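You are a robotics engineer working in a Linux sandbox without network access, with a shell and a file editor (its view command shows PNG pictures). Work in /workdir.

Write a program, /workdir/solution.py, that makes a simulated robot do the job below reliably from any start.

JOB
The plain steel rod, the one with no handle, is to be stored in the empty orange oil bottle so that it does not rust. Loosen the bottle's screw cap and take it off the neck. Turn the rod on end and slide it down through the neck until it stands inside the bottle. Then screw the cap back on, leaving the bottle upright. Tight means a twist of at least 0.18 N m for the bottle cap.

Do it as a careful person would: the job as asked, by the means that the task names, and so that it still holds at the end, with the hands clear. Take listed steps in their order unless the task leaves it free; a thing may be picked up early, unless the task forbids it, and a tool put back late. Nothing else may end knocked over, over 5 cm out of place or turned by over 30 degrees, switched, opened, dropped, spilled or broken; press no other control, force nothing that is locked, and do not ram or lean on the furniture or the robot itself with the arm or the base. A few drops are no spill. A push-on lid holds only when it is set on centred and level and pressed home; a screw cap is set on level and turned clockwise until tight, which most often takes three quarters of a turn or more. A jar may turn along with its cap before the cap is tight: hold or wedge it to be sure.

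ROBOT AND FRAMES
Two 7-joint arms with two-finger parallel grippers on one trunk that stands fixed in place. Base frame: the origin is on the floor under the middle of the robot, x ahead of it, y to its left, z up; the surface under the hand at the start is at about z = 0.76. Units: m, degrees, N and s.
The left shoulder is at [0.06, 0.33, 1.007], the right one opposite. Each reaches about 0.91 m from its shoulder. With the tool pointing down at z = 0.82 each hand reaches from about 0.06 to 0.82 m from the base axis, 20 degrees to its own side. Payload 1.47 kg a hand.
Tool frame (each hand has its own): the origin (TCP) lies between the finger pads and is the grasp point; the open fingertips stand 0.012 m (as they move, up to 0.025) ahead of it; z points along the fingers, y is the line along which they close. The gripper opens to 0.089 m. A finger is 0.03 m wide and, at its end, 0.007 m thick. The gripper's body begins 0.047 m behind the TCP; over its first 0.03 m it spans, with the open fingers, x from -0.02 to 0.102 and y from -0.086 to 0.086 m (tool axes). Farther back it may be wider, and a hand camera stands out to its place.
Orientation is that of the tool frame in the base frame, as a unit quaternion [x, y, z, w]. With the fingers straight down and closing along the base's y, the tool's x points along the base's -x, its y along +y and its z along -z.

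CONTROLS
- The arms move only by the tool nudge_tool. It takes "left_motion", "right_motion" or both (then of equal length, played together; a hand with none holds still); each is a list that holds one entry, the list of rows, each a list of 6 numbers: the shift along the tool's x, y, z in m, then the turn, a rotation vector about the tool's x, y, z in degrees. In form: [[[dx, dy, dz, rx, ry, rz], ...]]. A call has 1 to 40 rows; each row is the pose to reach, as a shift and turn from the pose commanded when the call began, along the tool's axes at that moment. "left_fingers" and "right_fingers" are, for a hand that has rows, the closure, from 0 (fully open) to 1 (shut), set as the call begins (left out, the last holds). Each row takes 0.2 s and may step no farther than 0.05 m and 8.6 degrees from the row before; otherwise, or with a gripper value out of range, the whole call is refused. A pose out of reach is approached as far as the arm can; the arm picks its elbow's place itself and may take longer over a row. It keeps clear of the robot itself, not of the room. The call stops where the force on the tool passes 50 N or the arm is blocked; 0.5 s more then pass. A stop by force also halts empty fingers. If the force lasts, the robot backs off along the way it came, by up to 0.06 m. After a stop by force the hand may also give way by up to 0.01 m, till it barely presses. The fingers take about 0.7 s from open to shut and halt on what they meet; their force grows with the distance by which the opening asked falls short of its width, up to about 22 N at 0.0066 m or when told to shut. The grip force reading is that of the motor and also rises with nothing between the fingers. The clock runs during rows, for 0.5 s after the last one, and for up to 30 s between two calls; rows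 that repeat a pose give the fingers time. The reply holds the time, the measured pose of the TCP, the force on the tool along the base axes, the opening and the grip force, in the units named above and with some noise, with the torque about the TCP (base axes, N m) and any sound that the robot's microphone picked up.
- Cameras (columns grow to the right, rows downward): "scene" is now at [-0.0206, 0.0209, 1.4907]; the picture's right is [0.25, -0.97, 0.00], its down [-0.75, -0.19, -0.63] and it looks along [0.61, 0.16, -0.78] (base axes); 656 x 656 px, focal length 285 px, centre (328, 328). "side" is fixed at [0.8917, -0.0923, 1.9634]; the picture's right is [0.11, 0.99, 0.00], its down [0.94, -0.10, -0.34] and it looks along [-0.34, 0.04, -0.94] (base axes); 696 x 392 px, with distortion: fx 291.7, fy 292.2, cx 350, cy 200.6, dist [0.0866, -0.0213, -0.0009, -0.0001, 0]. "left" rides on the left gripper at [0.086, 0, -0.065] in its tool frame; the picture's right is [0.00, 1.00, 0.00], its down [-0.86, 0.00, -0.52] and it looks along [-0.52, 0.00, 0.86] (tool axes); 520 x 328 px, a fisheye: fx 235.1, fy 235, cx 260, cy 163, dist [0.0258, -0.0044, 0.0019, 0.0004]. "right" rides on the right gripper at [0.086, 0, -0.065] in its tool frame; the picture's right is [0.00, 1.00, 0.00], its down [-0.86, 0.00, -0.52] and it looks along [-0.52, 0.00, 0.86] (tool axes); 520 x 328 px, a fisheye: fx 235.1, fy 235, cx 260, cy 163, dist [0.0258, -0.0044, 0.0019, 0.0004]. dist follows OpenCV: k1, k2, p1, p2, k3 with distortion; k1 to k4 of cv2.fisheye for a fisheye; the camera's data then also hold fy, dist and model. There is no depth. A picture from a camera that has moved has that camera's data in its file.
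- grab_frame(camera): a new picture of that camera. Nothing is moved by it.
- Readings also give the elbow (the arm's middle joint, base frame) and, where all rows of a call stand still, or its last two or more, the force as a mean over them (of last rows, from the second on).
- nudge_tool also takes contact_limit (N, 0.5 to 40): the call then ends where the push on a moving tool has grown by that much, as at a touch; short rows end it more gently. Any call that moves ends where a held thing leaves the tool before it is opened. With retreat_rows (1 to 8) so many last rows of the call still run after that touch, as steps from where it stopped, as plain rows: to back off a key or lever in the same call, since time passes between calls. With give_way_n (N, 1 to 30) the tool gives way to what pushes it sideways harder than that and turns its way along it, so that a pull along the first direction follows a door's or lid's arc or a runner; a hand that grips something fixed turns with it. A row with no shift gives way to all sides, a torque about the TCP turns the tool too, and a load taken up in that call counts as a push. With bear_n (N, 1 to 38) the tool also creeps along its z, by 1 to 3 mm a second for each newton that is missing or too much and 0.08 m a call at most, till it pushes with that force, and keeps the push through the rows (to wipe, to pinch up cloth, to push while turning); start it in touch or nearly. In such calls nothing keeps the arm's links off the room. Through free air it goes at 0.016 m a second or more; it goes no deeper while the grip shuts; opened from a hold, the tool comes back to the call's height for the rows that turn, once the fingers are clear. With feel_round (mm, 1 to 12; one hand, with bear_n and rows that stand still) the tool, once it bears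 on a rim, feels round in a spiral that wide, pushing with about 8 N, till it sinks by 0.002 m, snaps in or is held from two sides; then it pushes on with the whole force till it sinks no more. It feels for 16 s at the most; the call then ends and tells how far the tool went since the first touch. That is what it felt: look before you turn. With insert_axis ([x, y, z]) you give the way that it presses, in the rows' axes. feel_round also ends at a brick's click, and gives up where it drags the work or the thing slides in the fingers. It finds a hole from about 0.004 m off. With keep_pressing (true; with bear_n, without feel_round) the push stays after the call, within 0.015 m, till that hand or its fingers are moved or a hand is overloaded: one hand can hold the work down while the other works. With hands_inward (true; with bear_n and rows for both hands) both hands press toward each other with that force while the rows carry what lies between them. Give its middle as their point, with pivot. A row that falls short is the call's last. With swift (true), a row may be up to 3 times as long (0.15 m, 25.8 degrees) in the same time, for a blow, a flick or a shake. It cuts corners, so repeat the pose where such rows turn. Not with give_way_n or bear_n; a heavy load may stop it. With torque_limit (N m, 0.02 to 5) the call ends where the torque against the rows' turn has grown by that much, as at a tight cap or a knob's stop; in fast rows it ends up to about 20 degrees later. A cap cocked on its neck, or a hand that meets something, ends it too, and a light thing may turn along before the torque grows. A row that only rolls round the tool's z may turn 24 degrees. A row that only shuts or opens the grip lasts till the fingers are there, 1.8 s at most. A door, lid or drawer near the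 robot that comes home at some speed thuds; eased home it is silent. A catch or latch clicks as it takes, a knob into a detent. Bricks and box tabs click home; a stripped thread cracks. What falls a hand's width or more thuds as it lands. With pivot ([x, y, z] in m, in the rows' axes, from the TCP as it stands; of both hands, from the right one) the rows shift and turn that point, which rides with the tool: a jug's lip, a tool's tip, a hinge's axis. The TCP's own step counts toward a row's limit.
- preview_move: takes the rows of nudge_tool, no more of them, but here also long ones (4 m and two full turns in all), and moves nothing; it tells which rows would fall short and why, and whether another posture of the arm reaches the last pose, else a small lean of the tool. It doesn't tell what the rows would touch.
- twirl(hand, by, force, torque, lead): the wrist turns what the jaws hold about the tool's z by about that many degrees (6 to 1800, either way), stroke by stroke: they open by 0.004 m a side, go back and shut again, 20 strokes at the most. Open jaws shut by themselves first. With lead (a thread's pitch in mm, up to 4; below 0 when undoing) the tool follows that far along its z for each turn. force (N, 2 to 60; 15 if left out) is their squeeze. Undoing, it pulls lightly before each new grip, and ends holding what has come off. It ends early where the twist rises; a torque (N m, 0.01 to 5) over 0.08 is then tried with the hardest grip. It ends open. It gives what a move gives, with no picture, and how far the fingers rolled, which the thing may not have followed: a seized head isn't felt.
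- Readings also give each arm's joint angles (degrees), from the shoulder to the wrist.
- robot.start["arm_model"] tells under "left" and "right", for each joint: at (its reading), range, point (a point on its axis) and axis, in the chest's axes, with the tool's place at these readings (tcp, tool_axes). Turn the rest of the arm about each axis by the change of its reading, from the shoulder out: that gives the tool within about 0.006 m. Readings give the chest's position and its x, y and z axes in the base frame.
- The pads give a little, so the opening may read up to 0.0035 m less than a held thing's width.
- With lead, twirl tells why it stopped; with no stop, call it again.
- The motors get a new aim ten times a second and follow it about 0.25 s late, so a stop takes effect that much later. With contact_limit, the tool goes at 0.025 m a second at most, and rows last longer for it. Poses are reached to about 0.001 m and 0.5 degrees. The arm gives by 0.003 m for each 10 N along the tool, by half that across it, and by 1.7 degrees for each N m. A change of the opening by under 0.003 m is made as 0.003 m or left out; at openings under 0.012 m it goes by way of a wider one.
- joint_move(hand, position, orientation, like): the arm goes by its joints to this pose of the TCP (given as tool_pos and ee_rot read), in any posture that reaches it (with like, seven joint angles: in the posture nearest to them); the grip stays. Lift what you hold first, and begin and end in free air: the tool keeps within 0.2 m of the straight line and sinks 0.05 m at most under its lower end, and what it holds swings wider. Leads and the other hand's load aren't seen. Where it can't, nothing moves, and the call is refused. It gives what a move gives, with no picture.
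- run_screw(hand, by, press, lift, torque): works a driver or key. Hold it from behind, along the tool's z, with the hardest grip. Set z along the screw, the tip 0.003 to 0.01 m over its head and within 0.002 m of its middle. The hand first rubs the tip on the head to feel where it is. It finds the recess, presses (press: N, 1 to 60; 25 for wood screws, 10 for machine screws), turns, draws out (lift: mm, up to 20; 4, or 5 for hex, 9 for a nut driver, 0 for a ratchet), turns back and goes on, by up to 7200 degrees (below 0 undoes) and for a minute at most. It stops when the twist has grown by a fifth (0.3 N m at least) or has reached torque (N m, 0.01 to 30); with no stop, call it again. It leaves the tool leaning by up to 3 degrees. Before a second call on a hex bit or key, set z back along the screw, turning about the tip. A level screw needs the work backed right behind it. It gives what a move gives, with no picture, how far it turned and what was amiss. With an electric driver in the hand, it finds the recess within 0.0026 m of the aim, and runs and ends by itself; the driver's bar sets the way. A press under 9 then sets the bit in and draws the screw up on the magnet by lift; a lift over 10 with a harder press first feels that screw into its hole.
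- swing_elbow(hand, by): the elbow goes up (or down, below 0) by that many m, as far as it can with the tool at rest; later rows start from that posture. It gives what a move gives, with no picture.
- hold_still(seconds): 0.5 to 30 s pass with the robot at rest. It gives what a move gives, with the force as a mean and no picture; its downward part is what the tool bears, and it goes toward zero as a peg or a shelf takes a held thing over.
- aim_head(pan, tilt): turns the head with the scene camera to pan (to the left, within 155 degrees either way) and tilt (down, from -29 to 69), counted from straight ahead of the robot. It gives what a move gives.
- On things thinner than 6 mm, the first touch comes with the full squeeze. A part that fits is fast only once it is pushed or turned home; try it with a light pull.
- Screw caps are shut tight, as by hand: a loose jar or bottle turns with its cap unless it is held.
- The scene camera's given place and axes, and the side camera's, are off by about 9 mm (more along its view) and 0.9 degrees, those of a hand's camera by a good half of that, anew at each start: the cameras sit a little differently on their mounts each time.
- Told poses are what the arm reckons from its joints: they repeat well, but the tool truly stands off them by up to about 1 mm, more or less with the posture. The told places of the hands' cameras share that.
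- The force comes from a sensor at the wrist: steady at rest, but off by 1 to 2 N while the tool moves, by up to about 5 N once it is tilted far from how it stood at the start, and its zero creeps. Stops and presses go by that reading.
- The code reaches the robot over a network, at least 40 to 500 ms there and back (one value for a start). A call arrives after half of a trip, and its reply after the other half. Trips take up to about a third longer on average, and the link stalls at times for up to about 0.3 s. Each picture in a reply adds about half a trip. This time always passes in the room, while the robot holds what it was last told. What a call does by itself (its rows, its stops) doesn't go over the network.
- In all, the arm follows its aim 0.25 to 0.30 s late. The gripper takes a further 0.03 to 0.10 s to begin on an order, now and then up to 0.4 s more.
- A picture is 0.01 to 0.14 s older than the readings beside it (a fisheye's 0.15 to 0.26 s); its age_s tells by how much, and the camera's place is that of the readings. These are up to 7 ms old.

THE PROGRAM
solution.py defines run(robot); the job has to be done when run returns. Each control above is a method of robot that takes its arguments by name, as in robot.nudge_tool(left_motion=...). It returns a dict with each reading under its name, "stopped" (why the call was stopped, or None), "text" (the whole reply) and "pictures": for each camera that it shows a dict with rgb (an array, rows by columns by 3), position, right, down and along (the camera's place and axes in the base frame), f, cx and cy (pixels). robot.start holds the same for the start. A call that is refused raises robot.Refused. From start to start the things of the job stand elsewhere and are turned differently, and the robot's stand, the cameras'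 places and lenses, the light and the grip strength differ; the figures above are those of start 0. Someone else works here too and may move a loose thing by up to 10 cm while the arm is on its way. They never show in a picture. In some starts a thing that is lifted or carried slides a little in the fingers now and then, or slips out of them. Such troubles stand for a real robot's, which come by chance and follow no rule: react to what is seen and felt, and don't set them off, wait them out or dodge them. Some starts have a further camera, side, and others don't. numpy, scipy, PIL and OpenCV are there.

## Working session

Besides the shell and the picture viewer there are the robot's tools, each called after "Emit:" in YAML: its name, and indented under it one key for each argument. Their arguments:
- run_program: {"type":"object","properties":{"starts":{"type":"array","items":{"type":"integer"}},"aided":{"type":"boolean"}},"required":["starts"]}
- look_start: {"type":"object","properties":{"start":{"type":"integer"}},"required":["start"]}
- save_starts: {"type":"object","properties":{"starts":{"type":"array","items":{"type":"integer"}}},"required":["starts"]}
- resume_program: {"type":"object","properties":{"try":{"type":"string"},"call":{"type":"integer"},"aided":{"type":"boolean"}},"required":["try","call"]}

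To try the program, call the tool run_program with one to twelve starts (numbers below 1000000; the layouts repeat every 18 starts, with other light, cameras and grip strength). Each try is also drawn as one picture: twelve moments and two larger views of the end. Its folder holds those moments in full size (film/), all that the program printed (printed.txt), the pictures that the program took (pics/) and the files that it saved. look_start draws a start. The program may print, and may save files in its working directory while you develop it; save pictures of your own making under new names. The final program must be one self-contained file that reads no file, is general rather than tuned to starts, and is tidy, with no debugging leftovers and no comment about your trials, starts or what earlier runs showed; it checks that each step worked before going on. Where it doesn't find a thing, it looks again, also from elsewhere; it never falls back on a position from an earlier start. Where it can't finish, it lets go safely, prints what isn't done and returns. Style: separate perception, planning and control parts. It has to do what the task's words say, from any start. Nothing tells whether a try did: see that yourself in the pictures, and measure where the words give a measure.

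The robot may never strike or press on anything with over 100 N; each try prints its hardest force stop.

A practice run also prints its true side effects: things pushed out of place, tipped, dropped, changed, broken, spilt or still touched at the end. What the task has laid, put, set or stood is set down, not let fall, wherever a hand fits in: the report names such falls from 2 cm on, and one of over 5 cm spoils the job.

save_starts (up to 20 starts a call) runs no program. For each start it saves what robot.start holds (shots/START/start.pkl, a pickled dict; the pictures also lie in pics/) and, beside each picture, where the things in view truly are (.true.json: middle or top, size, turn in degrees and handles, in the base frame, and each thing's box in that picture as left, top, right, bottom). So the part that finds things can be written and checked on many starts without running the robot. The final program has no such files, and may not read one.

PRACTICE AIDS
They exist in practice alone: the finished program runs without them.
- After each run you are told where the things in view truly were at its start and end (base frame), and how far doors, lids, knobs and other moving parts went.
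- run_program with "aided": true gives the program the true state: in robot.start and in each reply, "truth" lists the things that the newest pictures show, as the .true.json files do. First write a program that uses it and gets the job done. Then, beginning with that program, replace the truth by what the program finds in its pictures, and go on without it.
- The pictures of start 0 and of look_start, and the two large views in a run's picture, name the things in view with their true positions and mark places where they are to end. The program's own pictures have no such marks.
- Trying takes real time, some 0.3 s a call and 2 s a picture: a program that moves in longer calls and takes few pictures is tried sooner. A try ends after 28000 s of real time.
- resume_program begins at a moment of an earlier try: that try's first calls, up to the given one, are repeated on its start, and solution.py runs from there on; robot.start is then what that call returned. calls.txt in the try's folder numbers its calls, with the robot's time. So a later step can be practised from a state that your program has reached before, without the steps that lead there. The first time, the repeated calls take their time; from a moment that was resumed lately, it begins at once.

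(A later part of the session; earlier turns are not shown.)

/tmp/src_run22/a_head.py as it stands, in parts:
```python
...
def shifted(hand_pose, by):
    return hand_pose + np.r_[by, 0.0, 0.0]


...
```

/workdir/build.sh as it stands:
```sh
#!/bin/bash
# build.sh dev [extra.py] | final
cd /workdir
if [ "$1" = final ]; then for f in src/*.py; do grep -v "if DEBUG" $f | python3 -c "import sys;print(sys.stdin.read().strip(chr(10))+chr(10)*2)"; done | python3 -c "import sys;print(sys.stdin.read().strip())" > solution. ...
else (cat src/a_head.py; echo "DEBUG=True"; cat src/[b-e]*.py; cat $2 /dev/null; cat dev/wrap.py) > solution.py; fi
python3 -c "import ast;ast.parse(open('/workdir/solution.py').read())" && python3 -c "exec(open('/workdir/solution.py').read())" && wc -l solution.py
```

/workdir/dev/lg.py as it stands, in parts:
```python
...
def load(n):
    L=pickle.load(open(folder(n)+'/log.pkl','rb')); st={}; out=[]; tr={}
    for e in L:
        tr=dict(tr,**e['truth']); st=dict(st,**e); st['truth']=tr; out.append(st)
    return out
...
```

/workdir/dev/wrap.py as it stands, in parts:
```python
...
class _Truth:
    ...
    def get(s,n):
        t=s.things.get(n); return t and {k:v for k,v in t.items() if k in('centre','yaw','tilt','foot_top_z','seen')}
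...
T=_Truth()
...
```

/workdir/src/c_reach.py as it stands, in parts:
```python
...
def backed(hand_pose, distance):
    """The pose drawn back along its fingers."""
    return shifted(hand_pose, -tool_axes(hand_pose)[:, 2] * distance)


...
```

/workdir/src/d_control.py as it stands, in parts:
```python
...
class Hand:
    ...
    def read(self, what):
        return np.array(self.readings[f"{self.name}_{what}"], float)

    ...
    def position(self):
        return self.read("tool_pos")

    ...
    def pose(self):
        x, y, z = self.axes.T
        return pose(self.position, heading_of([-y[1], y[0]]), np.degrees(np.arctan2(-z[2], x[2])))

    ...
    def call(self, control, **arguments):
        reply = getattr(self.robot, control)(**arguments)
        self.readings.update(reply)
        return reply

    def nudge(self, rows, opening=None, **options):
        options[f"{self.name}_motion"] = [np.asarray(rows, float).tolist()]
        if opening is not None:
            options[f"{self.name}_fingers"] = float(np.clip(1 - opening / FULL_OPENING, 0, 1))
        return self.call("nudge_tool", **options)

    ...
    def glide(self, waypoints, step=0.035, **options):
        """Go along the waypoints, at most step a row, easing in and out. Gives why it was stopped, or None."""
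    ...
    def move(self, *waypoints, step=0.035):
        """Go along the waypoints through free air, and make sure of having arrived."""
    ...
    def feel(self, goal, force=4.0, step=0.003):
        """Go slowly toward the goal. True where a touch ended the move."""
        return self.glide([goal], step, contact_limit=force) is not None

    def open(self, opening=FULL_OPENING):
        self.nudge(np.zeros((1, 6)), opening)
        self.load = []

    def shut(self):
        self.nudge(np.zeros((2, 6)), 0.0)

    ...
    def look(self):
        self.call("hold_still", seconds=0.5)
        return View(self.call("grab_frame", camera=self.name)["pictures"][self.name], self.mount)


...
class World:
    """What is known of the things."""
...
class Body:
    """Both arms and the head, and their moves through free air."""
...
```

```bash
cd /workdir && python3 dev/t_carry.py 23; cat > dev/t_in.py <<'E'
import sys,re,glob,pickle
import numpy as np
from scipy.spatial.transform import Rotation
np.set_printoptions(precision=1,suppress=True,linewidth=200)
for f in sorted(glob.glob('/workdir/runs/0*/log.pkl')):
    d=f.split('/')[-2]
    if int(d[:3])<int(sys.argv[1]): continue
    L=pickle.load(open(f,'rb')); idx=[i for i,e in enumerate(L) if e['tag']=='lower_rod']
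    if not idx: continue
    s=''; last=None; hd='right' if L[idx[-1]]['right_width']<.04 else 'left'
    w=L[idx[-4]][hd+'_width']
    for i in range(idx[-4],len(L)):
        e=L[i]; r=e['truth'].get('steel rod'); b=e['truth'].get('oil bottle')
        if r and b:
            o=1000*(np.array(r['centre'])-b['centre']); a=np.radians(b['yaw']); o=np.array([o[0]*np.cos(a)+o[1]*np.sin(a),-o[0]*np.sin(a)+o[1]*np.cos(a),1000*(r['centre'][2]-.76)])
            if last is None or np.abs(o-last).max()>4: s+=' | #%d %s %s'%(i-idx[-1],e['tag'][:7],o.round().astype(int).tolist()); last=o
    print(d[1:3]+'_'+d.split('start')[1],'w%.0f'%(1000*w),'F',L[idx[-3]][hd+'_contact_force'],s)
E
python3 dev/t_in.py 19
```

```text
23_113 w10 | p90 (-84,21) | LOST p72 h13 ;; w10 | p90 (-83,21) | LOST p20 h22 ;; w7 | p90 (-82,20)
23_114 w10 | p90 (-81,21) | LOST p67 h15 ;; w7 | p90 (-80,21) | LOST p90 h6 ;; w10 | p90 (-81,21)
23_130 w10 | p90 (-81,20) | p23 (-80,22)
23_133 w10 | p90 (-81,22)
23_15 w10 | p90 (-82,20) | LOST p82 h10 ;; w10 | p90 (-82,20) | p-0 (-84,21)
23_17 w10 | p90 (-82,21) | LOST p90 h8 ;; w10 | p90 (-81,21) | p74 (-81,28) | LOST p47 h19 ;; w10 | p90 (-82,21) | LOST p90 h9 ;; w10 | p90 (-81,21) | LOST p0 h42 ;; w10 | p90 (-81,21) | LOST p89 h8 ;; w10 | p90 (-82,20) | LOST p74 h13 ;; w10 | p90 (-80,21)
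19_10 w10 F [0.0, -0.2, -0.4]  | #-3 lower_r [0, 0, 207] | #-2 lower_r [-1, 1, 146] | #-1 lower_r [10, 5, 90]
19_7 w10 F [-0.2, -2.8, 0.3]  | #-3 lower_r [3, -1, 205] | #-2 lower_r [1, -1, 144] | #-1 lower_r [-5, 1, 91] | #0 lower_r [-12, 3, 90]
19_8 w10 F [-0.7, -1.0, -0.3]  | #-3 lower_r [0, -3, 206] | #-2 lower_r [-1, -2, 145] | #-1 lower_r [-12, 2, 90]
19_9 w10 F [0.7, -2.4, -0.3]  | #-3 lower_r [1, 0, 203] | #-2 lower_r [-1, 0, 142] | #-1 lower_r [12, 1, 90]
20_11 w7 F [0.0, -0.9, -0.9]  | #-3 lower_r [0, 0, 207] | #-2 lower_r [1, 0, 146] | #-1 lower_r [1, 0, 91]
20_12 w10 F [-0.7, -0.1, -0.2]  | #-3 lower_r [-1, -1, 208] | #-2 lower_r [0, 1, 146] | #-1 lower_r [0, -5, 91] | #20 hold_bo [-2, 7, 91] | #22 take_ca [-9, 6, 90]
20_13 w10 F [-1.4, 1.8, 0.2]  | #-3 lower_r [1, 0, 208] | #-2 lower_r [1, 0, 146] | #-1 lower_r [4, -3, 91] | #0 lower_r [8, -6, 90] | #44 grip_to [13, -3, 90]
20_14 w10 F [2.9, -2.3, -1.3]  | #-3 lower_r [-1, 1, 206] | #-2 lower_r [1, 1, 144] | #-1 lower_r [9, 0, 90]
20_15 w10 F [3.8, 4.4, -5.9]  | #-3 lower_r [-1, -2, 203] | #-2 lower_r [-2, -1, 141] | #-1 lower_r [11, -3, 90] | #84 seat_ca [-1, -3, 72]
20_16 w10 F [-0.5, -0.2, -0.8]  | #-3 lower_r [0, -1, 206] | #-2 lower_r [0, -1, 146] | #-1 lower_r [5, -6, 91] | #0 lower_r [12, -4, 90]
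20_17 w10 F [-0.3, -0.2, -0.3]  | #-3 lower_r [2, -2, 208] | #-2 lower_r [3, -1, 146] | #-1 lower_r [-8, 4, 90] | #65 move_bo [-13, 3, 94]
21_108 w10 F [0.4, -1.2, -0.1]  | #-3 lower_r [-1, -2, 208] | #-2 lower_r [-2, -1, 147] | #-1 lower_r [12, 3, 90]
21_110 w10 F [1.9, 1.3, -0.5]  | #-3 lower_r [-1, -1, 211] | #-2 lower_r [0, -1, 149] | #-1 lower_r [-12, 3, 90]
21_111 w10 F [1.3, 0.7, -0.3]  | #-3 lower_r [0, 0, 208] | #-2 lower_r [2, -1, 147] | #-1 lower_r [-11, 2, 90]
21_112 w10 F [-0.3, 0.1, -1.0]  | #-3 lower_r [0, 2, 209] | #-2 lower_r [-1, 3, 147] | #-1 lower_r [12, -2, 90] | #49 seat_ca [13, 3, 91]
21_115 w10 F [2.2, 0.1, 0.3]  | #-3 lower_r [3, 0, 206] | #-2 lower_r [2, 1, 145] | #-1 lower_r [-6, 1, 90] | #0 lower_r [-11, 2, 90]
21_133 w10 F [-0.3, -0.1, -0.1]  | #-3 lower_r [0, 0, 207] | #-2 lower_r [0, 0, 145] | #-1 lower_r [2, -4, 91] | #0 lower_r [8, -6, 90] | #33 seat_ca [13, -3, 90]
22_112 w10 F [-0.5, 0.5, -0.9]  | #-3 lower_r [2, 0, 209] | #-2 lower_r [2, 1, 146] | #-1 lower_r [-1, 6, 91] | #33 seat_ca [-11, 4, 90]
22_114 w7 F [-0.2, -0.1, -1.0]  | #-3 lower_r [1, 1, 206] | #-2 lower_r [0, 0, 145] | #-1 lower_r [-2, 1, 91] | #52 seat_ca [2, 1, 91]
22_116 w10 F [0.0, 0.1, 0.2]  | #-3 lower_r [1, 1, 208] | #-2 lower_r [3, -2, 145] | #-1 lower_r [-10, 2, 90]
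22_117 w7 F [0.8, -2.1, -1.6]  | #-3 lower_r [1, 0, 211] | #-2 lower_r [2, 0, 149] | #-1 lower_r [4, 3, 91]
23_113 w7 F [0.5, -0.7, 0.4]  | #-3 lower_r [1, -2, 145] | #-2 lower_r [0, -2, 91]
23_114 w10 F [-0.2, 0.2, -1.1]  | #-3 lower_r [-1, 2, 207] | #-2 lower_r [-1, 2, 146] | #-1 lower_r [3, -5, 90] | #0 lower_r [8, -4, 90] | #36 seat_ca [0, 0, 72]
23_130 w10 F [0.2, -0.4, 0.0]  | #-3 lower_r [-3, 0, 146] | #-2 lower_r [9, 5, 90]
23_133 w10 F [0.1, -0.2, 0.0]  | #-3 lower_r [1, -1, 206] | #-2 lower_r [2, 0, 145] | #-1 lower_r [-11, -3, 90]
23_15 w10 F [3.4, 4.1, -5.7]  | #-3 lower_r [-2, -1, 206] | #-2 lower_r [-2, 0, 143] | #-1 lower_r [-9, 6, 90]
23_17 w10 F [0.1, 0.0, 0.2]  | #-3 lower_r [-1, -2, 147] | #-2 lower_r [12, 2, 90] | #204 seat_ca [0, 0, 72]
```

```bash
cd /workdir && python3 - <<'E'
import pickle,numpy as np
for d in ('023_start114','020_start15','023_start17','023_start15'):
    L=pickle.load(open('runs/%s/log.pkl'%d,'rb')); k=[i for i,e in enumerate(L) if e['tag']=='lower_rod'][-1]
    print(d); last=None
    for i in range(k-2,len(L)):
        e=L[i]; r=e['truth'].get('steel rod'); b=e['truth'].get('oil bottle')
        key=r and (tuple(r['centre']),r.get('tilt'))
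        if key!=last: print('  ',i,round(e.get('t',0)),e['tag'],e['call'],key,b and (b['centre'],b['yaw'],b.get('tilt')))
        last=key
    print('   tags',[ (i,L[i]['tag']) for i in range(k,len(L)) if L[i]['tag']!=L[i-1]['tag'] and L[i]['tag'] in('hold_bottle','move_bottle','seat_cap','tighten_cap','release_bottle')])
E
grep -c "heard" runs/023_start114/log.txt; grep "heard" runs/023_start114/log.txt runs/020_start15/log.txt runs/023_start15/log.txt runs/023_start133/log.txt | cut -c1-110
```

```text
023_start114
   200 449 lower_rod nudge_tool ((0.475, -0.031, 0.906), 91) ([0.474, -0.033, 0.865], -50.0, 0)
   201 450 lower_rod nudge_tool ((0.472, -0.039, 0.85), 96) ([0.474, -0.033, 0.865], -50.0, 0)
   202 452 lower_rod nudge_tool ((0.476, -0.042, 0.85), 97) ([0.474, -0.033, 0.865], -50.0, 0)
   223 492 hold_bottle nudge_tool ((0.48, -0.043, 0.85), 97) ([0.474, -0.033, 0.865], -50.0, 0)
   225 499 take_cap nudge_tool ((0.48, -0.043, 0.85), 98) ([0.474, -0.033, 0.865], -50.0, 0)
   238 530 seat_cap nudge_tool ((0.474, -0.033, 0.832), 118) ([0.474, -0.033, 0.866], -50.0, 0)
   240 533 release_top nudge_tool ((0.475, -0.033, 0.832), 118) ([0.475, -0.033, 0.865], -50.0, 0)
   277 620 grip_top nudge_tool ((0.475, -0.032, 0.832), 118) ([0.475, -0.033, 0.865], -50.0, 0)
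   278 626 move_bottle nudge_tool ((0.473, -0.033, 0.835), 118) ([0.473, -0.033, 0.869], -2.0, 1)
   279 627 move_bottle nudge_tool ((0.474, -0.034, 0.832), 118) ([0.474, -0.034, 0.865], -1.0, 0)
   tags [(213, 'hold_bottle'), (232, 'seat_cap'), (248, 'tighten_cap'), (261, 'tighten_cap'), (263, 'release_bottle'), (278, 'move_bottle')]
020_start15
   228 522 lower_rod nudge_tool ((0.387, 0.031, 0.901), 91) ([0.388, 0.029, 0.865], -94.0, 0)
   229 523 lower_rod nudge_tool ((0.383, 0.018, 0.85), 100) ([0.387, 0.029, 0.865], -94.0, 0)
   250 573 hold_bottle nudge_tool ((0.383, 0.019, 0.85), 100) ([0.388, 0.029, 0.865], -94.0, 0)
   253 578 take_cap hold_still ((0.383, 0.018, 0.85), 100) ([0.388, 0.029, 0.865], -94.0, 0)
   255 580 take_cap nudge_tool ((0.383, 0.019, 0.85), 100) ([0.388, 0.029, 0.865], -94.0, 0)
   299 672 hold_bottle nudge_tool ((0.384, 0.019, 0.85), 100) ([0.388, 0.029, 0.865], -94.0, 0)
   314 705 seat_cap nudge_tool ((0.386, 0.03, 0.832), 130) ([0.389, 0.029, 0.865], -94.0, 0)
   324 732 grip_top nudge_tool ((0.387, 0.03, 0.832), 130) ([0.389, 0.029, 0.865], -94.0, 0)
   325 738 tighten_cap nudge_tool ((0.386, 0.03, 0.832), 130) ([0.388, 0.029, 0.865], -94.0, 0)
   326 744 tighten_cap nudge_tool ((0.387, 0.03, 0.832), 130) ([0.389, 0.03, 0.865], -94.0, 0)
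   tags [(240, 'hold_bottle'), (260, 'seat_cap'), (289, 'hold_bottle'), (309, 'seat_cap'), (325, 'tighten_cap'), (331, 'tighten_cap'), (333, 'release_bottle')]
023_start17
   347 795 lower_rod nudge_tool ((0.336, 0.187, 0.85), 99) ([0.332, 0.198, 0.865], -80.0, 0)
   442 980 hold_bottle nudge_tool ((0.337, 0.188, 0.85), 99) ([0.333, 0.199, 0.865], -81.0, 0)
   540 1170 hold_bottle nudge_tool ((0.338, 0.189, 0.85), 99) ([0.334, 0.199, 0.865], -81.0, 0)
   553 1198 seat_cap nudge_tool ((0.334, 0.199, 0.832), 131) ([0.334, 0.199, 0.865], -81.0, 0)
   554 1200 release_top nudge_tool ((0.333, 0.2, 0.832), 131) ([0.334, 0.199, 0.865], -81.0, 0)
   555 1201 release_top nudge_tool ((0.334, 0.2, 0.832), 131) ([0.334, 0.199, 0.865], -81.0, 0)
   562 1214 grip_top nudge_tool ((0.334, 0.199, 0.832), 131) ([0.334, 0.199, 0.865], -81.0, 0)
   563 1215 grip_top nudge_tool ((0.333, 0.199, 0.832), 131) ([0.334, 0.199, 0.865], -81.0, 0)
   564 1222 tighten_cap nudge_tool ((0.334, 0.199, 0.832), 131) ([0.334, 0.199, 0.865], -81.0, 0)
   565 1223 tighten_cap nudge_tool ((0.333, 0.2, 0.832), 131) ([0.334, 0.199, 0.865], -81.0, 0)
   566 1229 tighten_cap nudge_tool ((0.334, 0.199, 0.832), 131) ([0.334, 0.199, 0.865], -81.0, 0)
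   570 1239 tighten_cap nudge_tool ((0.333, 0.2, 0.832), 131) ([0.334, 0.199, 0.865], -81.0, 0)
   571 1245 tighten_cap nudge_tool ((0.334, 0.199, 0.832), 131) ([0.334, 0.199, 0.865], -81.0, 0)
   595 1298 move_bottle nudge_tool ((0.333, 0.2, 0.835), 131) ([0.334, 0.2, 0.869], -111.0, 0)
   596 1299 move_bottle nudge_tool ((0.334, 0.199, 0.832), 131) ([0.334, 0.199, 0.865], -111.0, 0)
   tags [(431, 'hold_bottle'), (451, 'seat_cap'), (529, 'hold_bottle'), (549, 'seat_cap'), (564, 'tighten_cap'), (578, 'tighten_cap'), (580, 'release_bottle'), (595, 'move_bottle')]
023_start15
   162 374 lower_rod nudge_tool ((0.389, 0.029, 0.903), 91) ([0.389, 0.027, 0.865], -93.0, 0)
   163 375 lower_rod nudge_tool ((0.395, 0.036, 0.85), 85) ([0.389, 0.027, 0.865], -93.0, 0)
   164 377 lower_rod nudge_tool ((0.393, 0.04, 0.85), 83) ([0.389, 0.027, 0.865], -93.0, 0)
   185 422 hold_bottle nudge_tool ((0.394, 0.042, 0.85), 83) ([0.39, 0.029, 0.865], -93.0, 0)
   186 423 take_cap nudge_tool ((0.394, 0.041, 0.85), 83) ([0.39, 0.029, 0.865], -93.0, 0)
   199 452 release_top nudge_tool ((0.394, 0.041, 0.85), 82) ([0.39, 0.028, 0.865], -93.0, 0)
   208 472 tighten_cap nudge_tool ((0.395, 0.04, 0.85), 82) ([0.39, 0.028, 0.865], -93.0, 0)
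   209 474 tighten_cap nudge_tool ((0.394, 0.041, 0.85), 82) ([0.389, 0.028, 0.865], -93.0, 0)
   212 482 tighten_cap nudge_tool ((0.394, 0.04, 0.85), 82) ([0.39, 0.028, 0.865], -93.0, 0)
   214 490 tighten_cap nudge_tool ((0.394, 0.041, 0.85), 82) ([0.39, 0.028, 0.865], -93.0, 0)
   218 502 tighten_cap nudge_tool ((0.394, 0.04, 0.85), 82) ([0.39, 0.028, 0.865], -93.0, 0)
   219 514 tighten_cap twirl ((0.395, 0.04, 0.85), 82) ([0.39, 0.028, 0.865], -94.0, 0)
   224 519 release_bottle nudge_tool ((0.394, 0.04, 0.85), 82) ([0.39, 0.028, 0.865], -93.0, 0)
   tags [(175, 'hold_bottle'), (194, 'seat_cap'), (208, 'tighten_cap'), (222, 'tighten_cap'), (224, 'release_bottle')]
0
runs/020_start15/log.txt:[410]    reply nudge_tool ['heard: thud', 'stopped in row 20 (right hand): the held t
```

```bash
cd /workdir && cat > dev/t_seat.py <<'E'
import sys,re,glob,pickle
import numpy as np
from scipy.spatial.transform import Rotation
np.set_printoptions(precision=1,suppress=True,linewidth=200)
for f in sorted(glob.glob('/workdir/runs/0*/log.pkl')):
    d=f.split('/')[-2]
    if int(d[:3])<int(sys.argv[1]): continue
    L=pickle.load(open(f,'rb'))
    for i,e in enumerate(L):
        if e['tag']=='seat_cap' and L[i-2]['tag']=='confirm_bottle' or False: pass
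    pics=[i for i,e in enumerate(L) if e['tag']=='seat_cap' and e['call']=='grab_frame']
    for p in pics:
        seq=[]
        for i in range(p+1,len(L)):
            if L[i]['tag']!='seat_cap': break
            seq.append(i)
        if len(seq)<2: continue
        st=[i for i in seq if L[i].get('stopped')]
        if not st: continue
        e=L[st[0]]; pre=L[st[0]-1]; ax=Rotation.from_quat(e['left_ee_rot']).as_matrix()
        def off(e):
            c,b=e['truth'].get('bottle cap'),e['truth'].get('oil bottle')
            return c and b and (1000*(np.array(c['centre'])-b['centre'])@ax)[:2]
        rod=[L[i]['truth'].get('steel rod',{}).get('centre',[0,0,0])[2] for i in (st[0],seq[-1],seq[-1]+1)]
        spiral=len(st)>1
        print(d[1:3]+'_'+d.split('start')[1],'SPIRAL %.0fs'%(L[st[-1]]['t']-e['t']) if spiral else 'direct','off',off(pre),off(e),'tilt',e['truth'].get('bottle cap',{}).get('tilt'),'moved',(1000*(np.array(L[seq[-1]]['left_tool_pos'])-e['left_tool_pos'])@ax),'rod',rod, 'hd %.0f'%np.degrees(np.arctan2(ax[1,0],ax[0,0])))
E
python3 dev/t_seat.py 16
```

```text
16_5 direct off [ 0.6 -1.3] [ 0.1 -0.4] tilt 0 moved [0. 0. 0.] rod [0.851, 0.851, 0.85] hd 30
16_6 SPIRAL 7s off [0.8 0.5] [ 1.8 -0.5] tilt 0 moved [-2.1 -1.2 12.9] rod [0.85, 0.85, 0.85] hd -90
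19_10 SPIRAL 6s off [0.9 0.1] [ 0.5 -0.7] tilt 0 moved [-1.9  0.7 13.1] rod [0.85, 0.85, 0.85] hd -120
19_8 direct off [0. 0.] [0. 0.] tilt 0 moved [0. 0. 0.] rod [0.85, 0.85, 0.85] hd 30
19_9 SPIRAL 4s off [ 2.3 -0. ] [ 2.2 -0. ] tilt 1 moved [-1.7  0.  13. ] rod [0.85, 0.85, 0.85] hd 180
20_11 direct off [0.2 0.8] [ 0.2 -0.2] tilt 0 moved [0. 0. 0.] rod [0.851, 0.851, 0.851] hd 0
20_12 SPIRAL 6s off [2.5 0.2] [2.5 0.2] tilt 1 moved [-1.8 -0.2 13.2] rod [0.85, 0.85, 0.85] hd -90
20_13 direct off [1.5 0.7] [ 0.9 -0.2] tilt 0 moved [0. 0. 0.] rod [0.851, 0.851, 0.851] hd -120
20_15 direct off [-1.2  1.2] [-0.2  0.2] tilt 0 moved [0. 0. 0.] rod [0.832, 0.832, 0.832] hd -0
20_16 SPIRAL 6s off [ 1.5 -0.8] [ 1.5 -0.8] tilt 0 moved [-1.5  0.1 13.2] rod [0.85, 0.85, 0.85] hd -150
20_17 direct off [ 0.2 -0.1] [ 0.2 -0.1] tilt 0 moved [0. 0. 0.] rod [0.85, 0.85, 0.85] hd -30
21_108 SPIRAL 4s off [1.6 0.5] [ 1.1 -0.4] tilt 2 moved [-0.6  0.6 13.6] rod [0.85, 0.85, 0.85] hd -120
21_110 SPIRAL 5s off [1.2 0.3] [ 1.6 -0.5] tilt 0 moved [-0.9  0.2 13.3] rod [0.85, 0.85, 0.85] hd -150
21_111 direct off [ 1.4 -0.6] [ 1.4 -0.6] tilt 0 moved [0. 0. 0.] rod [0.851, 0.851, 0.85] hd -150
21_112 SPIRAL 6s off [0.7 0. ] [ 0.7 -1. ] tilt 0 moved [-1.6 -0.1 12.7] rod [0.85, 0.851, 0.851] hd -90
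21_115 direct off [-0.8  0.8] [-0.8  0.8] tilt 0 moved [-0.5  2.  12.6] rod [0.85, 0.85, 0.85] hd -60
21_133 direct off [-0.2 -0. ] [-0.2 -0. ] tilt 0 moved [0. 0. 0.] rod [0.85, 0.85, 0.85] hd -180
22_112 SPIRAL 6s off [ 1.7 -1. ] [ 1.7 -1. ] tilt 0 moved [-2.5 -0.3 13.2] rod [0.851, 0.85, 0.85] hd -90
22_117 SPIRAL 4s off [2. 1.] [1.5 0.2] tilt 0 moved [-1.3 -0.5 13.3] rod [0.851, 0.851, 0.851] hd -120
23_113 SPIRAL 5s off [ 1.6 -0.2] [ 1.6 -0.3] tilt 0 moved [-1.7  0.6 13.2] rod [0.851, 0.851, 0.851] hd -120
23_114 SPIRAL 5s off [1.2 0.3] [ 2.5 -0. ] tilt 0 moved [-1.6  0.2 13.1] rod [0.85, 0.832, 0.832] hd 30
23_130 SPIRAL 6s off [ 1.9 -0.5] [ 1.8 -0.5] tilt 0 moved [-2.1 -0.6 13.2] rod [0.85, 0.85, 0.85] hd -90
23_15 direct off [-0.3 -0.2] [ 0.6 -0.2] tilt 0 moved [0. 0. 0.] rod [0.85, 0.85, 0.85] hd 0
```

```bash
cd /workdir && python3 - <<'E'
import pickle,numpy as np
for d,a,b in (('020_start15',299,316),('023_start17',540,555),('023_start114',232,240)):
    L=pickle.load(open('runs/%s/log.pkl'%d,'rb'))
    print(d)
    for i in range(a,b):
        e=L[i]; r=e['truth'].get('steel rod'); bo=e['truth'].get('oil bottle'); c=e['truth'].get('bottle cap')
        if e['call']=='nudge_tool': print('  ',i,round(e.get('t',0)),e['tag'],r and (r['centre'],r.get('tilt')),bo and (bo['centre'],bo.get('tilt')),c and (c['centre'],c['tilt']),'FL',e['left_contact_force'],'FR',e['right_contact_force'],str(e.get('stopped'))[:70])
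E
awk '/seat_cap/{n++} n>=2' runs/023_start17/log.txt | cut -c1-200 | tail -32 | head -12
```

```text
020_start15
   299 672 hold_bottle ([0.384, 0.019, 0.85], 100) ([0.388, 0.029, 0.865], 0) ([0.431, 0.219, 0.77], 0) FL [0.1, -0.4, -0.2] FR [3.8, 4.1, -5.2] None
   300 673 take_cap ([0.384, 0.019, 0.85], 100) ([0.388, 0.029, 0.865], 0) ([0.431, 0.219, 0.77], 0) FL [0.2, -0.3, -0.1] FR [3.8, 4.1, -5.1] None
   301 678 take_cap ([0.384, 0.019, 0.85], 100) ([0.389, 0.029, 0.865], 0) ([0.431, 0.219, 0.77], 0) FL [0.5, -0.4, -0.1] FR [4.0, 4.2, -5.2] None
   304 680 take_cap ([0.384, 0.019, 0.85], 100) ([0.389, 0.029, 0.865], 0) ([0.431, 0.219, 0.77], 0) FL [0.1, -0.3, -0.1] FR [4.0, 4.0, -5.2] None
   305 682 take_cap ([0.384, 0.019, 0.85], 100) ([0.389, 0.029, 0.865], 0) ([0.431, 0.219, 0.77], 0) FL [0.1, -0.2, 0.1] FR [3.8, 3.9, -5.2] None
   306 685 take_cap ([0.384, 0.019, 0.85], 100) ([0.389, 0.029, 0.865], 0) ([0.431, 0.219, 0.77], 0) FL [0.1, -0.2, 0.3] FR [4.0, 3.9, -5.3] None
   307 687 take_cap ([0.384, 0.019, 0.85], 100) ([0.389, 0.029, 0.865], 0) ([0.431, 0.219, 0.77], 0) FL [0.3, -0.2, 0.3] FR [3.8, 3.7, -5.3] None
   308 689 take_cap ([0.384, 0.019, 0.85], 100) ([0.389, 0.029, 0.865], 0) ([0.431, 0.219, 0.81], 0) FL [0.2, -0.5, -0.3] FR [3.7, 3.7, -5.2] None
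   309 696 seat_cap ([0.384, 0.019, 0.85], 100) ([0.389, 0.029, 0.865], 0) ([0.389, 0.03, 1.023], 0) FL [0.5, -0.1, -0.3] FR [3.7, 4.2, -5.2] None
   310 697 seat_cap ([0.384, 0.019, 0.85], 100) ([0.389, 0.029, 0.865], 0) ([0.389, 0.031, 1.023], 0) FL [0.5, 0.1, -0.4] FR [3.9, 4.3, -5.3] None
   313 701 seat_cap ([0.384, 0.019, 0.85], 100) ([0.389, 0.029, 0.865], 0) ([0.388, 0.028, 0.987], 1) FL [0.2, -0.5, 0.1] FR [3.8, 4.1, -5.2] None
   314 705 seat_cap ([0.386, 0.03, 0.832], 130) ([0.389, 0.029, 0.865], 0) ([0.389, 0.029, 0.967], 0) FL [0.9, -0.5, 0.2] FR [3.4, 3.8, -5.3] stopped in row 17 (left hand): the force on the tool changed by as muc
   315 706 release_top ([0.386, 0.03, 0.832], 130) ([0.389, 0.029, 0.865], 0) ([0.389, 0.029, 0.967], 0) FL [0.6, -0.4, -0.1] FR [3.5, 3.9, -5.4] None
023_start17
   540 1170 hold_bottle ([0.338, 0.189, 0.85], 99) ([0.334, 0.199, 0.865], 0) ([0.35, 0.391, 0.77], 0) FL [0.8, -0.1, 0.1] FR [-1.3, -0.8, 0.0] None
   541 1171 take_cap ([0.338, 0.189, 0.85], 99) ([0.334, 0.199, 0.865], 0) ([0.35, 0.391, 0.77], 0) FL [0.7, -0.1, 0.2] FR [-1.3, -0.8, 0.0] None
   542 1173 take_cap ([0.338, 0.189, 0.85], 99) ([0.334, 0.199, 0.865], 0) ([0.35, 0.391, 0.77], 0) FL [0.3, 0.0, 0.2] FR [-1.8, -0.7, 0.6] None
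   545 1176 take_cap ([0.338, 0.189, 0.85], 99) ([0.334, 0.199, 0.865], 0) ([0.35, 0.391, 0.77], 0) FL [0.8, -0.2, -0.1] FR [-1.4, -0.8, 0.3] None
   546 1180 take_cap ([0.338, 0.189, 0.85], 99) ([0.334, 0.199, 0.865], 0) ([0.35, 0.391, 0.77], 0) FL [0.9, -0.2, 0.1] FR [-1.4, -0.5, -0.1] None
   547 1181 take_cap ([0.338, 0.189, 0.85], 99) ([0.334, 0.199, 0.865], 0) ([0.35, 0.391, 0.77], 0) FL [1.0, -0.2, 0.1] FR [-1.5, -0.6, 0.4] None
   548 1184 take_cap ([0.338, 0.189, 0.85], 99) ([0.334, 0.199, 0.865], 0) ([0.35, 0.391, 0.81], 0) FL [0.8, -0.1, -0.2] FR [-1.6, -0.9, -0.1] None
   549 1190 seat_cap ([0.338, 0.189, 0.85], 99) ([0.334, 0.199, 0.865], 0) ([0.334, 0.2, 1.024], 0) FL [1.0, 0.0, 0.0] FR [-1.6, -0.5, 0.1] None
   552 1194 seat_cap ([0.338, 0.189, 0.85], 99) ([0.334, 0.199, 0.865], 0) ([0.334, 0.199, 0.987], 0) FL [0.8, 0.0, 0.2] FR [-1.3, -0.3, -0.1] None
   553 1198 seat_cap ([0.334, 0.199, 0.832], 131) ([0.334, 0.199, 0.865], 0) ([0.334, 0.199, 0.967], 0) FL [-0.1, 1.1, 2.7] FR [-0.9, -1.1, -0.1] None
   554 1200 release_top ([0.333, 0.2, 0.832], 131) ([0.334, 0.199, 0.865], 0) ([0.334, 0.199, 0.967], 0) FL [1.0, 0.1, 0.2] FR [-1.4, -0.6, -0.2] None
023_start114
   232 517 seat_cap ([0.48, -0.043, 0.85], 98) ([0.474, -0.033, 0.865], 0) ([0.473, -0.032, 1.024], 0) FL [-0.3, 0.0, -0.5] FR [-0.5, 0.2, -0.1] None
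   233 518 seat_cap ([0.48, -0.043, 0.85], 98) ([0.474, -0.033, 0.865], 0) ([0.473, -0.031, 1.025], 0) FL [0.0, -0.3, -0.2] FR [-0.1, 0.1, -0.2] None
   236 522 seat_cap ([0.48, -0.043, 0.85], 98) ([0.474, -0.033, 0.865], 0) ([0.475, -0.033, 0.987], 0) FL [0.3, -0.3, -0.1] FR [-0.4, 0.3, -0.4] None
   237 525 seat_cap ([0.48, -0.043, 0.85], 98) ([0.474, -0.033, 0.865], 0) ([0.476, -0.032, 0.98], 0) FL [-0.1, 0.3, 0.1] FR [-0.1, 0.2, 0.0] stopped in row 9 (left hand): the force on the tool changed by as much
   238 530 seat_cap ([0.474, -0.033, 0.832], 118) ([0.474, -0.033, 0.866], 0) ([0.475, -0.033, 0.967], 0) FL [-0.3, 0.7, 0.2] FR [-0.2, 0.0, -0.2] stopped in row 10 (left hand): it sank and bears again, or is held fro
   239 531 release_top ([0.474, -0.033, 0.832], 118) ([0.474, -0.033, 0.865], 0) ([0.475, -0.033, 0.967], 0) FL [-0.1, 0.2, -0.2] FR [-0.3, 0.2, -0.3] None
[1181]      shut left 0.0339 28.0
[1184] #548 seat_cap
[1184]      #548 plan_route: margin 0.58 len 0.41 [[0.35, 0.39, 0.83, -60.1, 90.1], [0.35, 0.39, 1.04, -60.1, 90.1], [0.33, 0.2, 1.04, -60.0, 90.0], [0.33, 0.2, 1.04, -60.0, 90.0]] | 
[1192]      #551 refind_bottle: at [0.334 0.199] h-81 err [-0.5 -0.3] -0.1 | again 0.80 
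[1192]      #551 fit_held_cap: Cap(middle=([0.   , 0.   , 0.017]), top=([ 0.0058,  0.    , -1.    ])) | held 0.85 
[1192]      #551 find_mouth: err [-0.6 -0.1] | rim 0.94 dr 0.16 hollow 0.48 
[1198]      feel left False short by [-0.3  0.2  1.7] [-0.1  1.1  2.7]
[1198] #553 release_top
[1202] #556 tighten_cap
[1202] #556 grip_top
[1209]      #560 refind_bottle: at [0.334 0.199] h101 err [-0.5 -0.3] 2.0 | again 0.70 
[1214]      feel left False short by [ 0.1 -0.5  0. ] [ 0.7 -0.4  0.1]
```

```bash
cd /workdir; sed -n 312,316p runs/020_start15/calls.txt | cut -c1-150; cat > dev/x_seat.py <<'E'
def run(robot):
    w=World(); b=Body(robot,w); L=b.left
    def show(tag):
        g=lambda n:(T.things.get(n) or {})
        print(tag,'z %.4f'%L.position[2],'cap',g('bottle cap').get('centre'),g('bottle cap').get('tilt'),'rod',g('steel rod').get('centre'),g('steel rod').get('tilt'),'F',L.read('contact_force'))
    L.look(); show('start')
    z0=L.pose
    L.move(backed(z0,-0.012),step=0.002); show('12')
    for k in range(13,22):
        L.glide([backed(z0,-0.001*k)],0.002); show(k)
E
./build.sh dev dev/x_seat.py
```

```text
312 698.4 s grab_frame
313 700.8 s nudge_tool
314 705.0 s nudge_tool
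315 706.2 s nudge_tool
316 707.9 s nudge_tool
1874 solution.py
```

Emit:
resume_program:
  try: "020_start15"
  call: 313
  aided: true

```text
start 15: the program ran to its end; ended at 715 s after 12 calls; force stops 0; side effects: bottle orange is still touched; bottle orange/cap is still touched; picture: runs/024_start15/film.png
truly, at the start (base frame, m): oil bottle middle [0.389, 0.027, 0.865], turned -93.0 degrees; steel rod middle [0.441, -0.189, 0.765], turned 100.0 degrees; tool stand middle [1.007, -0.299, 0.786], turned 90.0 degrees; bottle cap middle [0.389, 0.027, 0.964], turned -93.0 degrees; green battery middle [0.63, -0.148, 0.775], turned 95.0 degrees
truly, at the end (base frame, m): oil bottle middle [0.388, 0.029, 0.865], turned -94.0 degrees; steel rod middle [0.384, 0.019, 0.85], turned 78.0 degrees; tool stand middle [1.007, -0.299, 0.786], turned 90.0 degrees; bottle cap middle [0.388, 0.029, 0.967], turned -100.0 degrees; glass fuse middle [0.65, 0.009, 0.763], turned 175.0 degrees; glass fuse middle [0.65, 0.039, 0.763], turned 175.0 degrees; green battery middle [0.63, -0.148, 0.775], turned 95.0 degrees; spirit pad tin middle [0.612, 0.235, 0.769], turned 90.0 degrees; yellow screwdriver middle [0.7, -0.073, 0.767], turned 102.0 degrees; tape roll middle [0.71, 0.185, 0.783], turned 90.0 degrees; insulating tape middle [0.605, 0.32, 0.769], turned 90.0 degrees
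truly, parts that move: iron mains switch turns from -12 (shut) to 12 (open) degrees: -12 at the start, -12 to -12 on the way, -12 at the end; carton flap turns from 0 (shut) to 150 (open) degrees: -0 at the start, -0 to -0 on the way, -0 at the end
start z 1.0050 cap [0.388, 0.029, 0.987] 1 rod [0.384, 0.019, 0.85] 100 F [ 0.5 -0.4 -0.1]
12 z 0.9930 cap [0.388, 0.029, 0.976] 1 rod [0.384, 0.019, 0.85] 100 F [ 0.2 -0.3  0.2]
13 z 0.9918 cap [0.388, 0.029, 0.975] 0 rod [0.384, 0.019, 0.85] 100 F [ 0.5 -0.3 -0.2]
14 z 0.9909 cap [0.387, 0.029, 0.974] 0 rod [0.384, 0.019, 0.85] 100 F [ 0.7 -0.4  0.1]
15 z 0.9900 cap [0.388, 0.03, 0.973] 1 rod [0.384, 0.019, 0.85] 100 F [ 0.3 -0.2  0. ]
16 z 0.9892 cap [0.388, 0.029, 0.972] 1 rod [0.384, 0.019, 0.85] 100 F [ 0.5 -0.5  0. ]
17 z 0.9882 cap [0.388, 0.029, 0.971] 0 rod [0.384, 0.019, 0.85] 100 F [ 0.5 -0.1  0.1]
18 z 0.9868 cap [0.388, 0.029, 0.97] 0 rod [0.384, 0.019, 0.85] 100 F [ 0.5 -0.1  0.1]
19 z 0.9860 cap [0.389, 0.029, 0.969] 1 rod [0.384, 0.019, 0.85] 100 F [ 0.6 -0.5  0. ]
20 z 0.9847 cap [0.389, 0.029, 0.967] 0 rod [0.384, 0.019, 0.85] 100 F [ 0.4 -0.2 -0.6]
21 z 0.9846 cap [0.388, 0.029, 0.967] 0 rod [0.384, 0.019, 0.85] 100 F [ 2.2  0.1 -0.4]
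```

```bash
cd /workdir && cat > dev/t_jolt.py <<'E'
import sys,re,glob,pickle
import numpy as np
for f in sorted(glob.glob('/workdir/runs/0*/log.pkl')):
    d=f.split('/')[-2]
    if int(d[:3])<int(sys.argv[1]): continue
    L=pickle.load(open(f,'rb')); idx=[i for i,e in enumerate(L) if e['tag']=='lower_rod']
    if not idx: continue
    s=''; last=None; seat=''
    for i in range(idx[-1]+6,len(L)):
        e=L[i]; r=e['truth'].get('steel rod'); b=e['truth'].get('oil bottle'); c=e['truth'].get('bottle cap')
        if r and b:
            o=1000*(np.array(r['centre'])-b['centre'])
            if last is not None and np.abs(o-last).max()>2.5 and e['tag']!='move_bottle': s+=' | %s %s cap z %s moved %.0f'%(e['tag'],e['call'][:5],c and c['centre'][2],np.linalg.norm(o-last))
            last=o
    print(d[1:3]+'_'+d.split('start')[1],s)
E
python3 dev/t_jolt.py 16
```

```text
16_5  | hold_bottle nudge cap z 0.77 moved 4
16_6 
19_10 
19_7 
19_8 
19_9 
20_11 
20_12  | hold_bottle nudge cap z 0.77 moved 12 | take_cap nudge cap z 0.77 moved 7 | take_cap hold_ cap z 0.77 moved 4
20_13  | grip_top nudge cap z 0.967 moved 5
20_14 
20_15  | seat_cap nudge cap z 0.967 moved 21
20_16 
20_17  | seat_cap nudge cap z 0.967 moved 5 | tighten_cap nudge cap z 0.964 moved 4
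21_108 
21_110 
21_111 
21_112  | seat_cap nudge cap z 0.968 moved 4
21_115 
21_133  | seat_cap nudge cap z 0.967 moved 5
22_112  | seat_cap nudge cap z 0.967 moved 10
22_114 
22_116 
22_117 
23_113 
23_114  | hold_bottle nudge cap z 0.77 moved 4 | seat_cap nudge cap z 0.967 moved 22
23_130 
23_133 
23_15 
23_17  | seat_cap nudge cap z 0.967 moved 21
```

```bash
cd /workdir && cat > dev/x_seat.py <<'E'
def run(robot):
    w=World(); b=Body(robot,w); L=b.left; rng=np.random.default_rng(1)
    g=lambda n:(T.things.get(n) or {})
    st=lambda:(np.array(g('steel rod')['centre']),g('steel rod')['tilt'],g('bottle cap')['centre'][2])
    L.look(); z0=L.pose
    for k in range(16):
        mode=('free','held')[k>=8]
        p=shifted(z0,[*rng.uniform(-.0007,.0007,2),0]); L.glide([p],.005); a=st()
        if mode=='held':
            L.feel(backed(p,-0.022),4,0.002); c=st(); L.open(.05); L.call('hold_still',seconds=.5)
        else:
            L.feel(backed(p,-0.016),4,0.002); c=st(); L.open(.05); L.call('hold_still',seconds=.5)
        e=st()
        if c[2]>.976: print(k,'rim'); break
        L.glide([backed(z0,-0.0197)],.003); L.shut()
        L.nudge(np.outer(np.linspace(4,30,8),[0,0,0,0,0,1]),bear_n=5,torque_limit=.2); f=st()
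        r=L.call('twirl',hand='left',by=-400,lead=-3,force=20,torque=1.0); L.shut()
        L.glide([pose(z0[:3],L.pose[3])],.005); L.glide([z0],.02); h=st()
        print(k,mode,'cap',c[2],e[2],f[2],h[2],'rod moved',[round(1000*np.linalg.norm(y[0]-x[0])) for x,y in ((a,e),(e,f),(f,h))],h[1],r['stopped'][:22])
E
./build.sh dev dev/x_seat.py
```

```text
1883 solution.py
```

Emit:
resume_program:
  try: "020_start15"
  call: 313
  aided: true

```text
start 15: the program ran to its end; ended at 702 s after 3 calls; force stops 0; side effects: bottle orange is still touched; bottle orange/cap is still touched; picture: runs/025_start15/film.png
truly, at the start (base frame, m): oil bottle middle [0.389, 0.027, 0.865], turned -93.0 degrees; steel rod middle [0.441, -0.189, 0.765], turned 100.0 degrees; tool stand middle [1.007, -0.299, 0.786], turned 90.0 degrees; bottle cap middle [0.389, 0.027, 0.964], turned -93.0 degrees; green battery middle [0.63, -0.148, 0.775], turned 95.0 degrees
truly, at the end (base frame, m): oil bottle middle [0.388, 0.029, 0.865], turned -94.0 degrees; tool stand middle [1.007, -0.299, 0.786], turned 90.0 degrees; bottle cap middle [0.388, 0.029, 0.987], turned -99.0 degrees; glass fuse middle [0.65, 0.009, 0.763], turned 175.0 degrees; glass fuse middle [0.65, 0.039, 0.763], turned 175.0 degrees; green battery middle [0.63, -0.148, 0.775], turned 95.0 degrees; spirit pad tin middle [0.612, 0.235, 0.769], turned 90.0 degrees; yellow screwdriver middle [0.7, -0.073, 0.767], turned 102.0 degrees; tape roll middle [0.71, 0.185, 0.783], turned 90.0 degrees; insulating tape middle [0.605, 0.32, 0.769], turned 90.0 degrees
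=st()
                                                                         ~~^^
  File "solution.py", line 1777, in <lambda>
    st=lambda:(np.array(g('steel rod')['centre']),g('steel rod')['tilt'],g('bottle cap')['centre'][2])
                        ~~~~~~~~~~~~~~^^^^^^^^^^
KeyError: 'centre'
```

```bash
cd /workdir && sed -i 's/    L.look(); z0=L.pose/    L.look(); b.right.look(); b.head_picture(); z0=L.pose/' dev/x_seat.py && ./build.sh dev dev/x_seat.py
```

```text
1883 solution.py
```

Emit:
resume_program:
  try: "020_start15"
  call: 313
  aided: true

```text
start 15: the program ran to its end; ended at 704 s after 6 calls; force stops 0; side effects: bottle orange is still touched; bottle orange/cap is still touched; picture: runs/026_start15/film.png
truly, at the start (base frame, m): oil bottle middle [0.389, 0.027, 0.865], turned -93.0 degrees; steel rod middle [0.441, -0.189, 0.765], turned 100.0 degrees; tool stand middle [1.007, -0.299, 0.786], turned 90.0 degrees; bottle cap middle [0.389, 0.027, 0.964], turned -93.0 degrees; green battery middle [0.63, -0.148, 0.775], turned 95.0 degrees
truly, at the end (base frame, m): oil bottle middle [0.388, 0.029, 0.865], turned -94.0 degrees; tool stand middle [1.007, -0.299, 0.786], turned 90.0 degrees; bottle cap middle [0.388, 0.029, 0.987], turned -99.0 degrees; glass fuse middle [0.65, 0.009, 0.763], turned 175.0 degrees; glass fuse middle [0.65, 0.039, 0.763], turned 175.0 degrees; green battery middle [0.63, -0.148, 0.775], turned 95.0 degrees; spirit pad tin middle [0.612, 0.235, 0.769], turned 90.0 degrees; yellow screwdriver middle [0.7, -0.073, 0.767], turned 102.0 degrees; tape roll middle [0.71, 0.185, 0.783], turned 90.0 degrees; insulating tape middle [0.605, 0.32, 0.769], turned 90.0 degrees
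=st()
                                                                         ~~^^
  File "solution.py", line 1777, in <lambda>
    st=lambda:(np.array(g('steel rod')['centre']),g('steel rod')['tilt'],g('bottle cap')['centre'][2])
                        ~~~~~~~~~~~~~~^^^^^^^^^^
KeyError: 'centre'
```

```bash
cd /workdir && sed -i 's/    L.look(); b.right.look(); b.head_picture(); z0=L.pose/    L.call("hold_still",seconds=.5); z0=L.pose/' dev/x_seat.py && ./build.sh dev dev/x_seat.py
```

```text
1883 solution.py
```

Emit:
resume_program:
  try: "023_start17"
  call: 552
  aided: true

```text
start 17: the program ran to its end; ended at 1257 s after 12 calls; force stops 0; side effects: bottle orange/cap tipped; bottle orange is still touched; picture: runs/027_start17/film.png
truly, at the start (base frame, m): oil bottle middle [0.33, 0.198, 0.865], turned -111.0 degrees; steel rod middle [0.4, -0.206, 0.765], turned 61.0 degrees; tool stand middle [0.956, -0.249, 0.786], turned 90.0 degrees; bottle cap middle [0.33, 0.198, 0.964], turned -111.0 degrees; green battery middle [0.58, -0.099, 0.775], turned 95.0 degrees; spirit pad tin middle [0.562, 0.285, 0.769], turned 90.0 degrees; insulating tape middle [0.555, 0.37, 0.769], turned 90.0 degrees; yellow screwdriver middle [0.65, -0.024, 0.767], turned 102.0 degrees
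truly, at the end (base frame, m): oil bottle middle [0.333, 0.2, 0.866], turned -81.0 degrees; steel rod middle [0.334, 0.2, 0.833], turned 113.0 degrees; tool stand middle [0.956, -0.249, 0.786], turned 90.0 degrees; spirit pad tin middle [0.562, 0.285, 0.769], turned 90.0 degrees; insulating tape middle [0.555, 0.37, 0.769], turned 90.0 degrees; tape roll middle [0.66, 0.235, 0.783], turned 90.0 degrees; green battery middle [0.58, -0.099, 0.775], turned 95.0 degrees; bottle cap middle [0.409, 0.517, 0.77], turned 44.0 degrees; yellow screwdriver middle [0.65, -0.024, 0.767], turned 102.0 degrees
truly, parts that move: iron mains switch turns from -12 (shut) to 12 (open) degrees: -12 at the start, -12 to -12 on the way, -12 at the end; carton flap turns from 0 (shut) to 150 (open) degrees: -0 at the start, -0 to -0 on the way, -0 at the end
oved',[round(1000*np.linalg.norm(y[0]-x[0])) for x,y in ((a,e),(e,f),(f,h))],h[1],r['stopped'][:22])
                                                                                                                                   ~~~~~~~~~~~~^^^^^
TypeError: 'NoneType' object is not subscriptable
```

```bash
cd /workdir && python3 - <<'E'
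import pickle,numpy as np
L=pickle.load(open('runs/027_start17/log.pkl','rb'))
for i,e in enumerate(L):
    r=e['truth'].get('steel rod'); bo=e['truth'].get('oil bottle'); c=e['truth'].get('bottle cap')
    print(i,round(e.get('t',0)),e['call'],e['left_tool_pos'][2],e['left_width'],r and (r['centre'],r.get('tilt')),c and (c['centre'],c['tilt']),e['left_contact_force'],str(e.get('stopped'))[:60])
E
grep -A2 -n "twirl" runs/027_start17/log.txt | cut -c1-300 | head -4
```

```text
0 1198 start 1.0044 0.0 ([0.338, 0.19, 0.85], 101) ([0.409, 0.517, 0.77], 180) [1.0, 0.1, 0.2] None
1 1200 hold_still 1.0046 0.0 ([0.338, 0.19, 0.85], 101) ([0.409, 0.517, 0.77], 180) [1.1, 0.1, 0.1] None
2 1201 nudge_tool 1.0044 0.0 ([0.338, 0.19, 0.85], 101) ([0.409, 0.517, 0.77], 180) [1.1, -0.3, 0.0] None
3 1204 nudge_tool 0.9944 0.0 ([0.338, 0.19, 0.85], 101) ([0.409, 0.517, 0.77], 180) [1.0, 0.2, 0.6] stopped in row 9 (left hand): the force on the tool changed 
4 1205 nudge_tool 0.9943 0.0496 ([0.338, 0.19, 0.85], 101) ([0.409, 0.517, 0.77], 180) [1.2, -0.4, 0.2] None
5 1206 hold_still 0.9944 0.0496 ([0.338, 0.19, 0.85], 101) ([0.409, 0.517, 0.77], 180) [1.2, -0.5, 0.2] None
6 1208 nudge_tool 0.9848 0.0496 ([0.338, 0.19, 0.85], 101) ([0.409, 0.517, 0.77], 180) [0.8, 0.0, 0.2] None
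7 1209 nudge_tool 0.9851 0.028 ([0.338, 0.19, 0.85], 101) ([0.409, 0.517, 0.77], 180) [-0.7, -1.4, 0.5] None
8 1210 nudge_tool 0.9849 0.028 ([0.337, 0.191, 0.85], 101) ([0.409, 0.517, 0.77], 180) [-0.3, -0.4, 0.5] stopped in row 2 (left hand): the torque grew by the amount 
9 1250 twirl 0.9885 0.0419 ([0.338, 0.191, 0.85], 102) ([0.409, 0.517, 0.77], 180) [0.9, 0.0, -0.1] None
10 1252 nudge_tool 0.9885 0.028 ([0.338, 0.191, 0.85], 102) ([0.409, 0.517, 0.77], 180) [0.7, -0.3, -0.1] None
11 1254 nudge_tool 0.9996 0.028 ([0.339, 0.195, 0.86], 103) ([0.409, 0.517, 0.77], 180) [2.7, 0.8, -14.5] None
12 1257 nudge_tool 1.0061 0.0 ([0.334, 0.2, 0.833], 128) ([0.409, 0.517, 0.77], 180) [0.9, 0.0, 0.2] stopped in row 13 (left hand): the held thing left the tool;
4:[1250]       twirl ['head pan, tilt: [24.6, 49.6]', 'fingers rolled: -400.0', 'strokes: 5'] None [  0.3335   0.1992   0.9885 158.4366  90.0643] [ 0.01  0.11 -0.02] [ 0.9  0.  -0.1]
5-[1252]      shut left 0.028 27.9
6-[1257]    reply nudge_tool ['stopped in row 13 (left hand): the held thing left the tool; the commanded pose is now the measured ']
```

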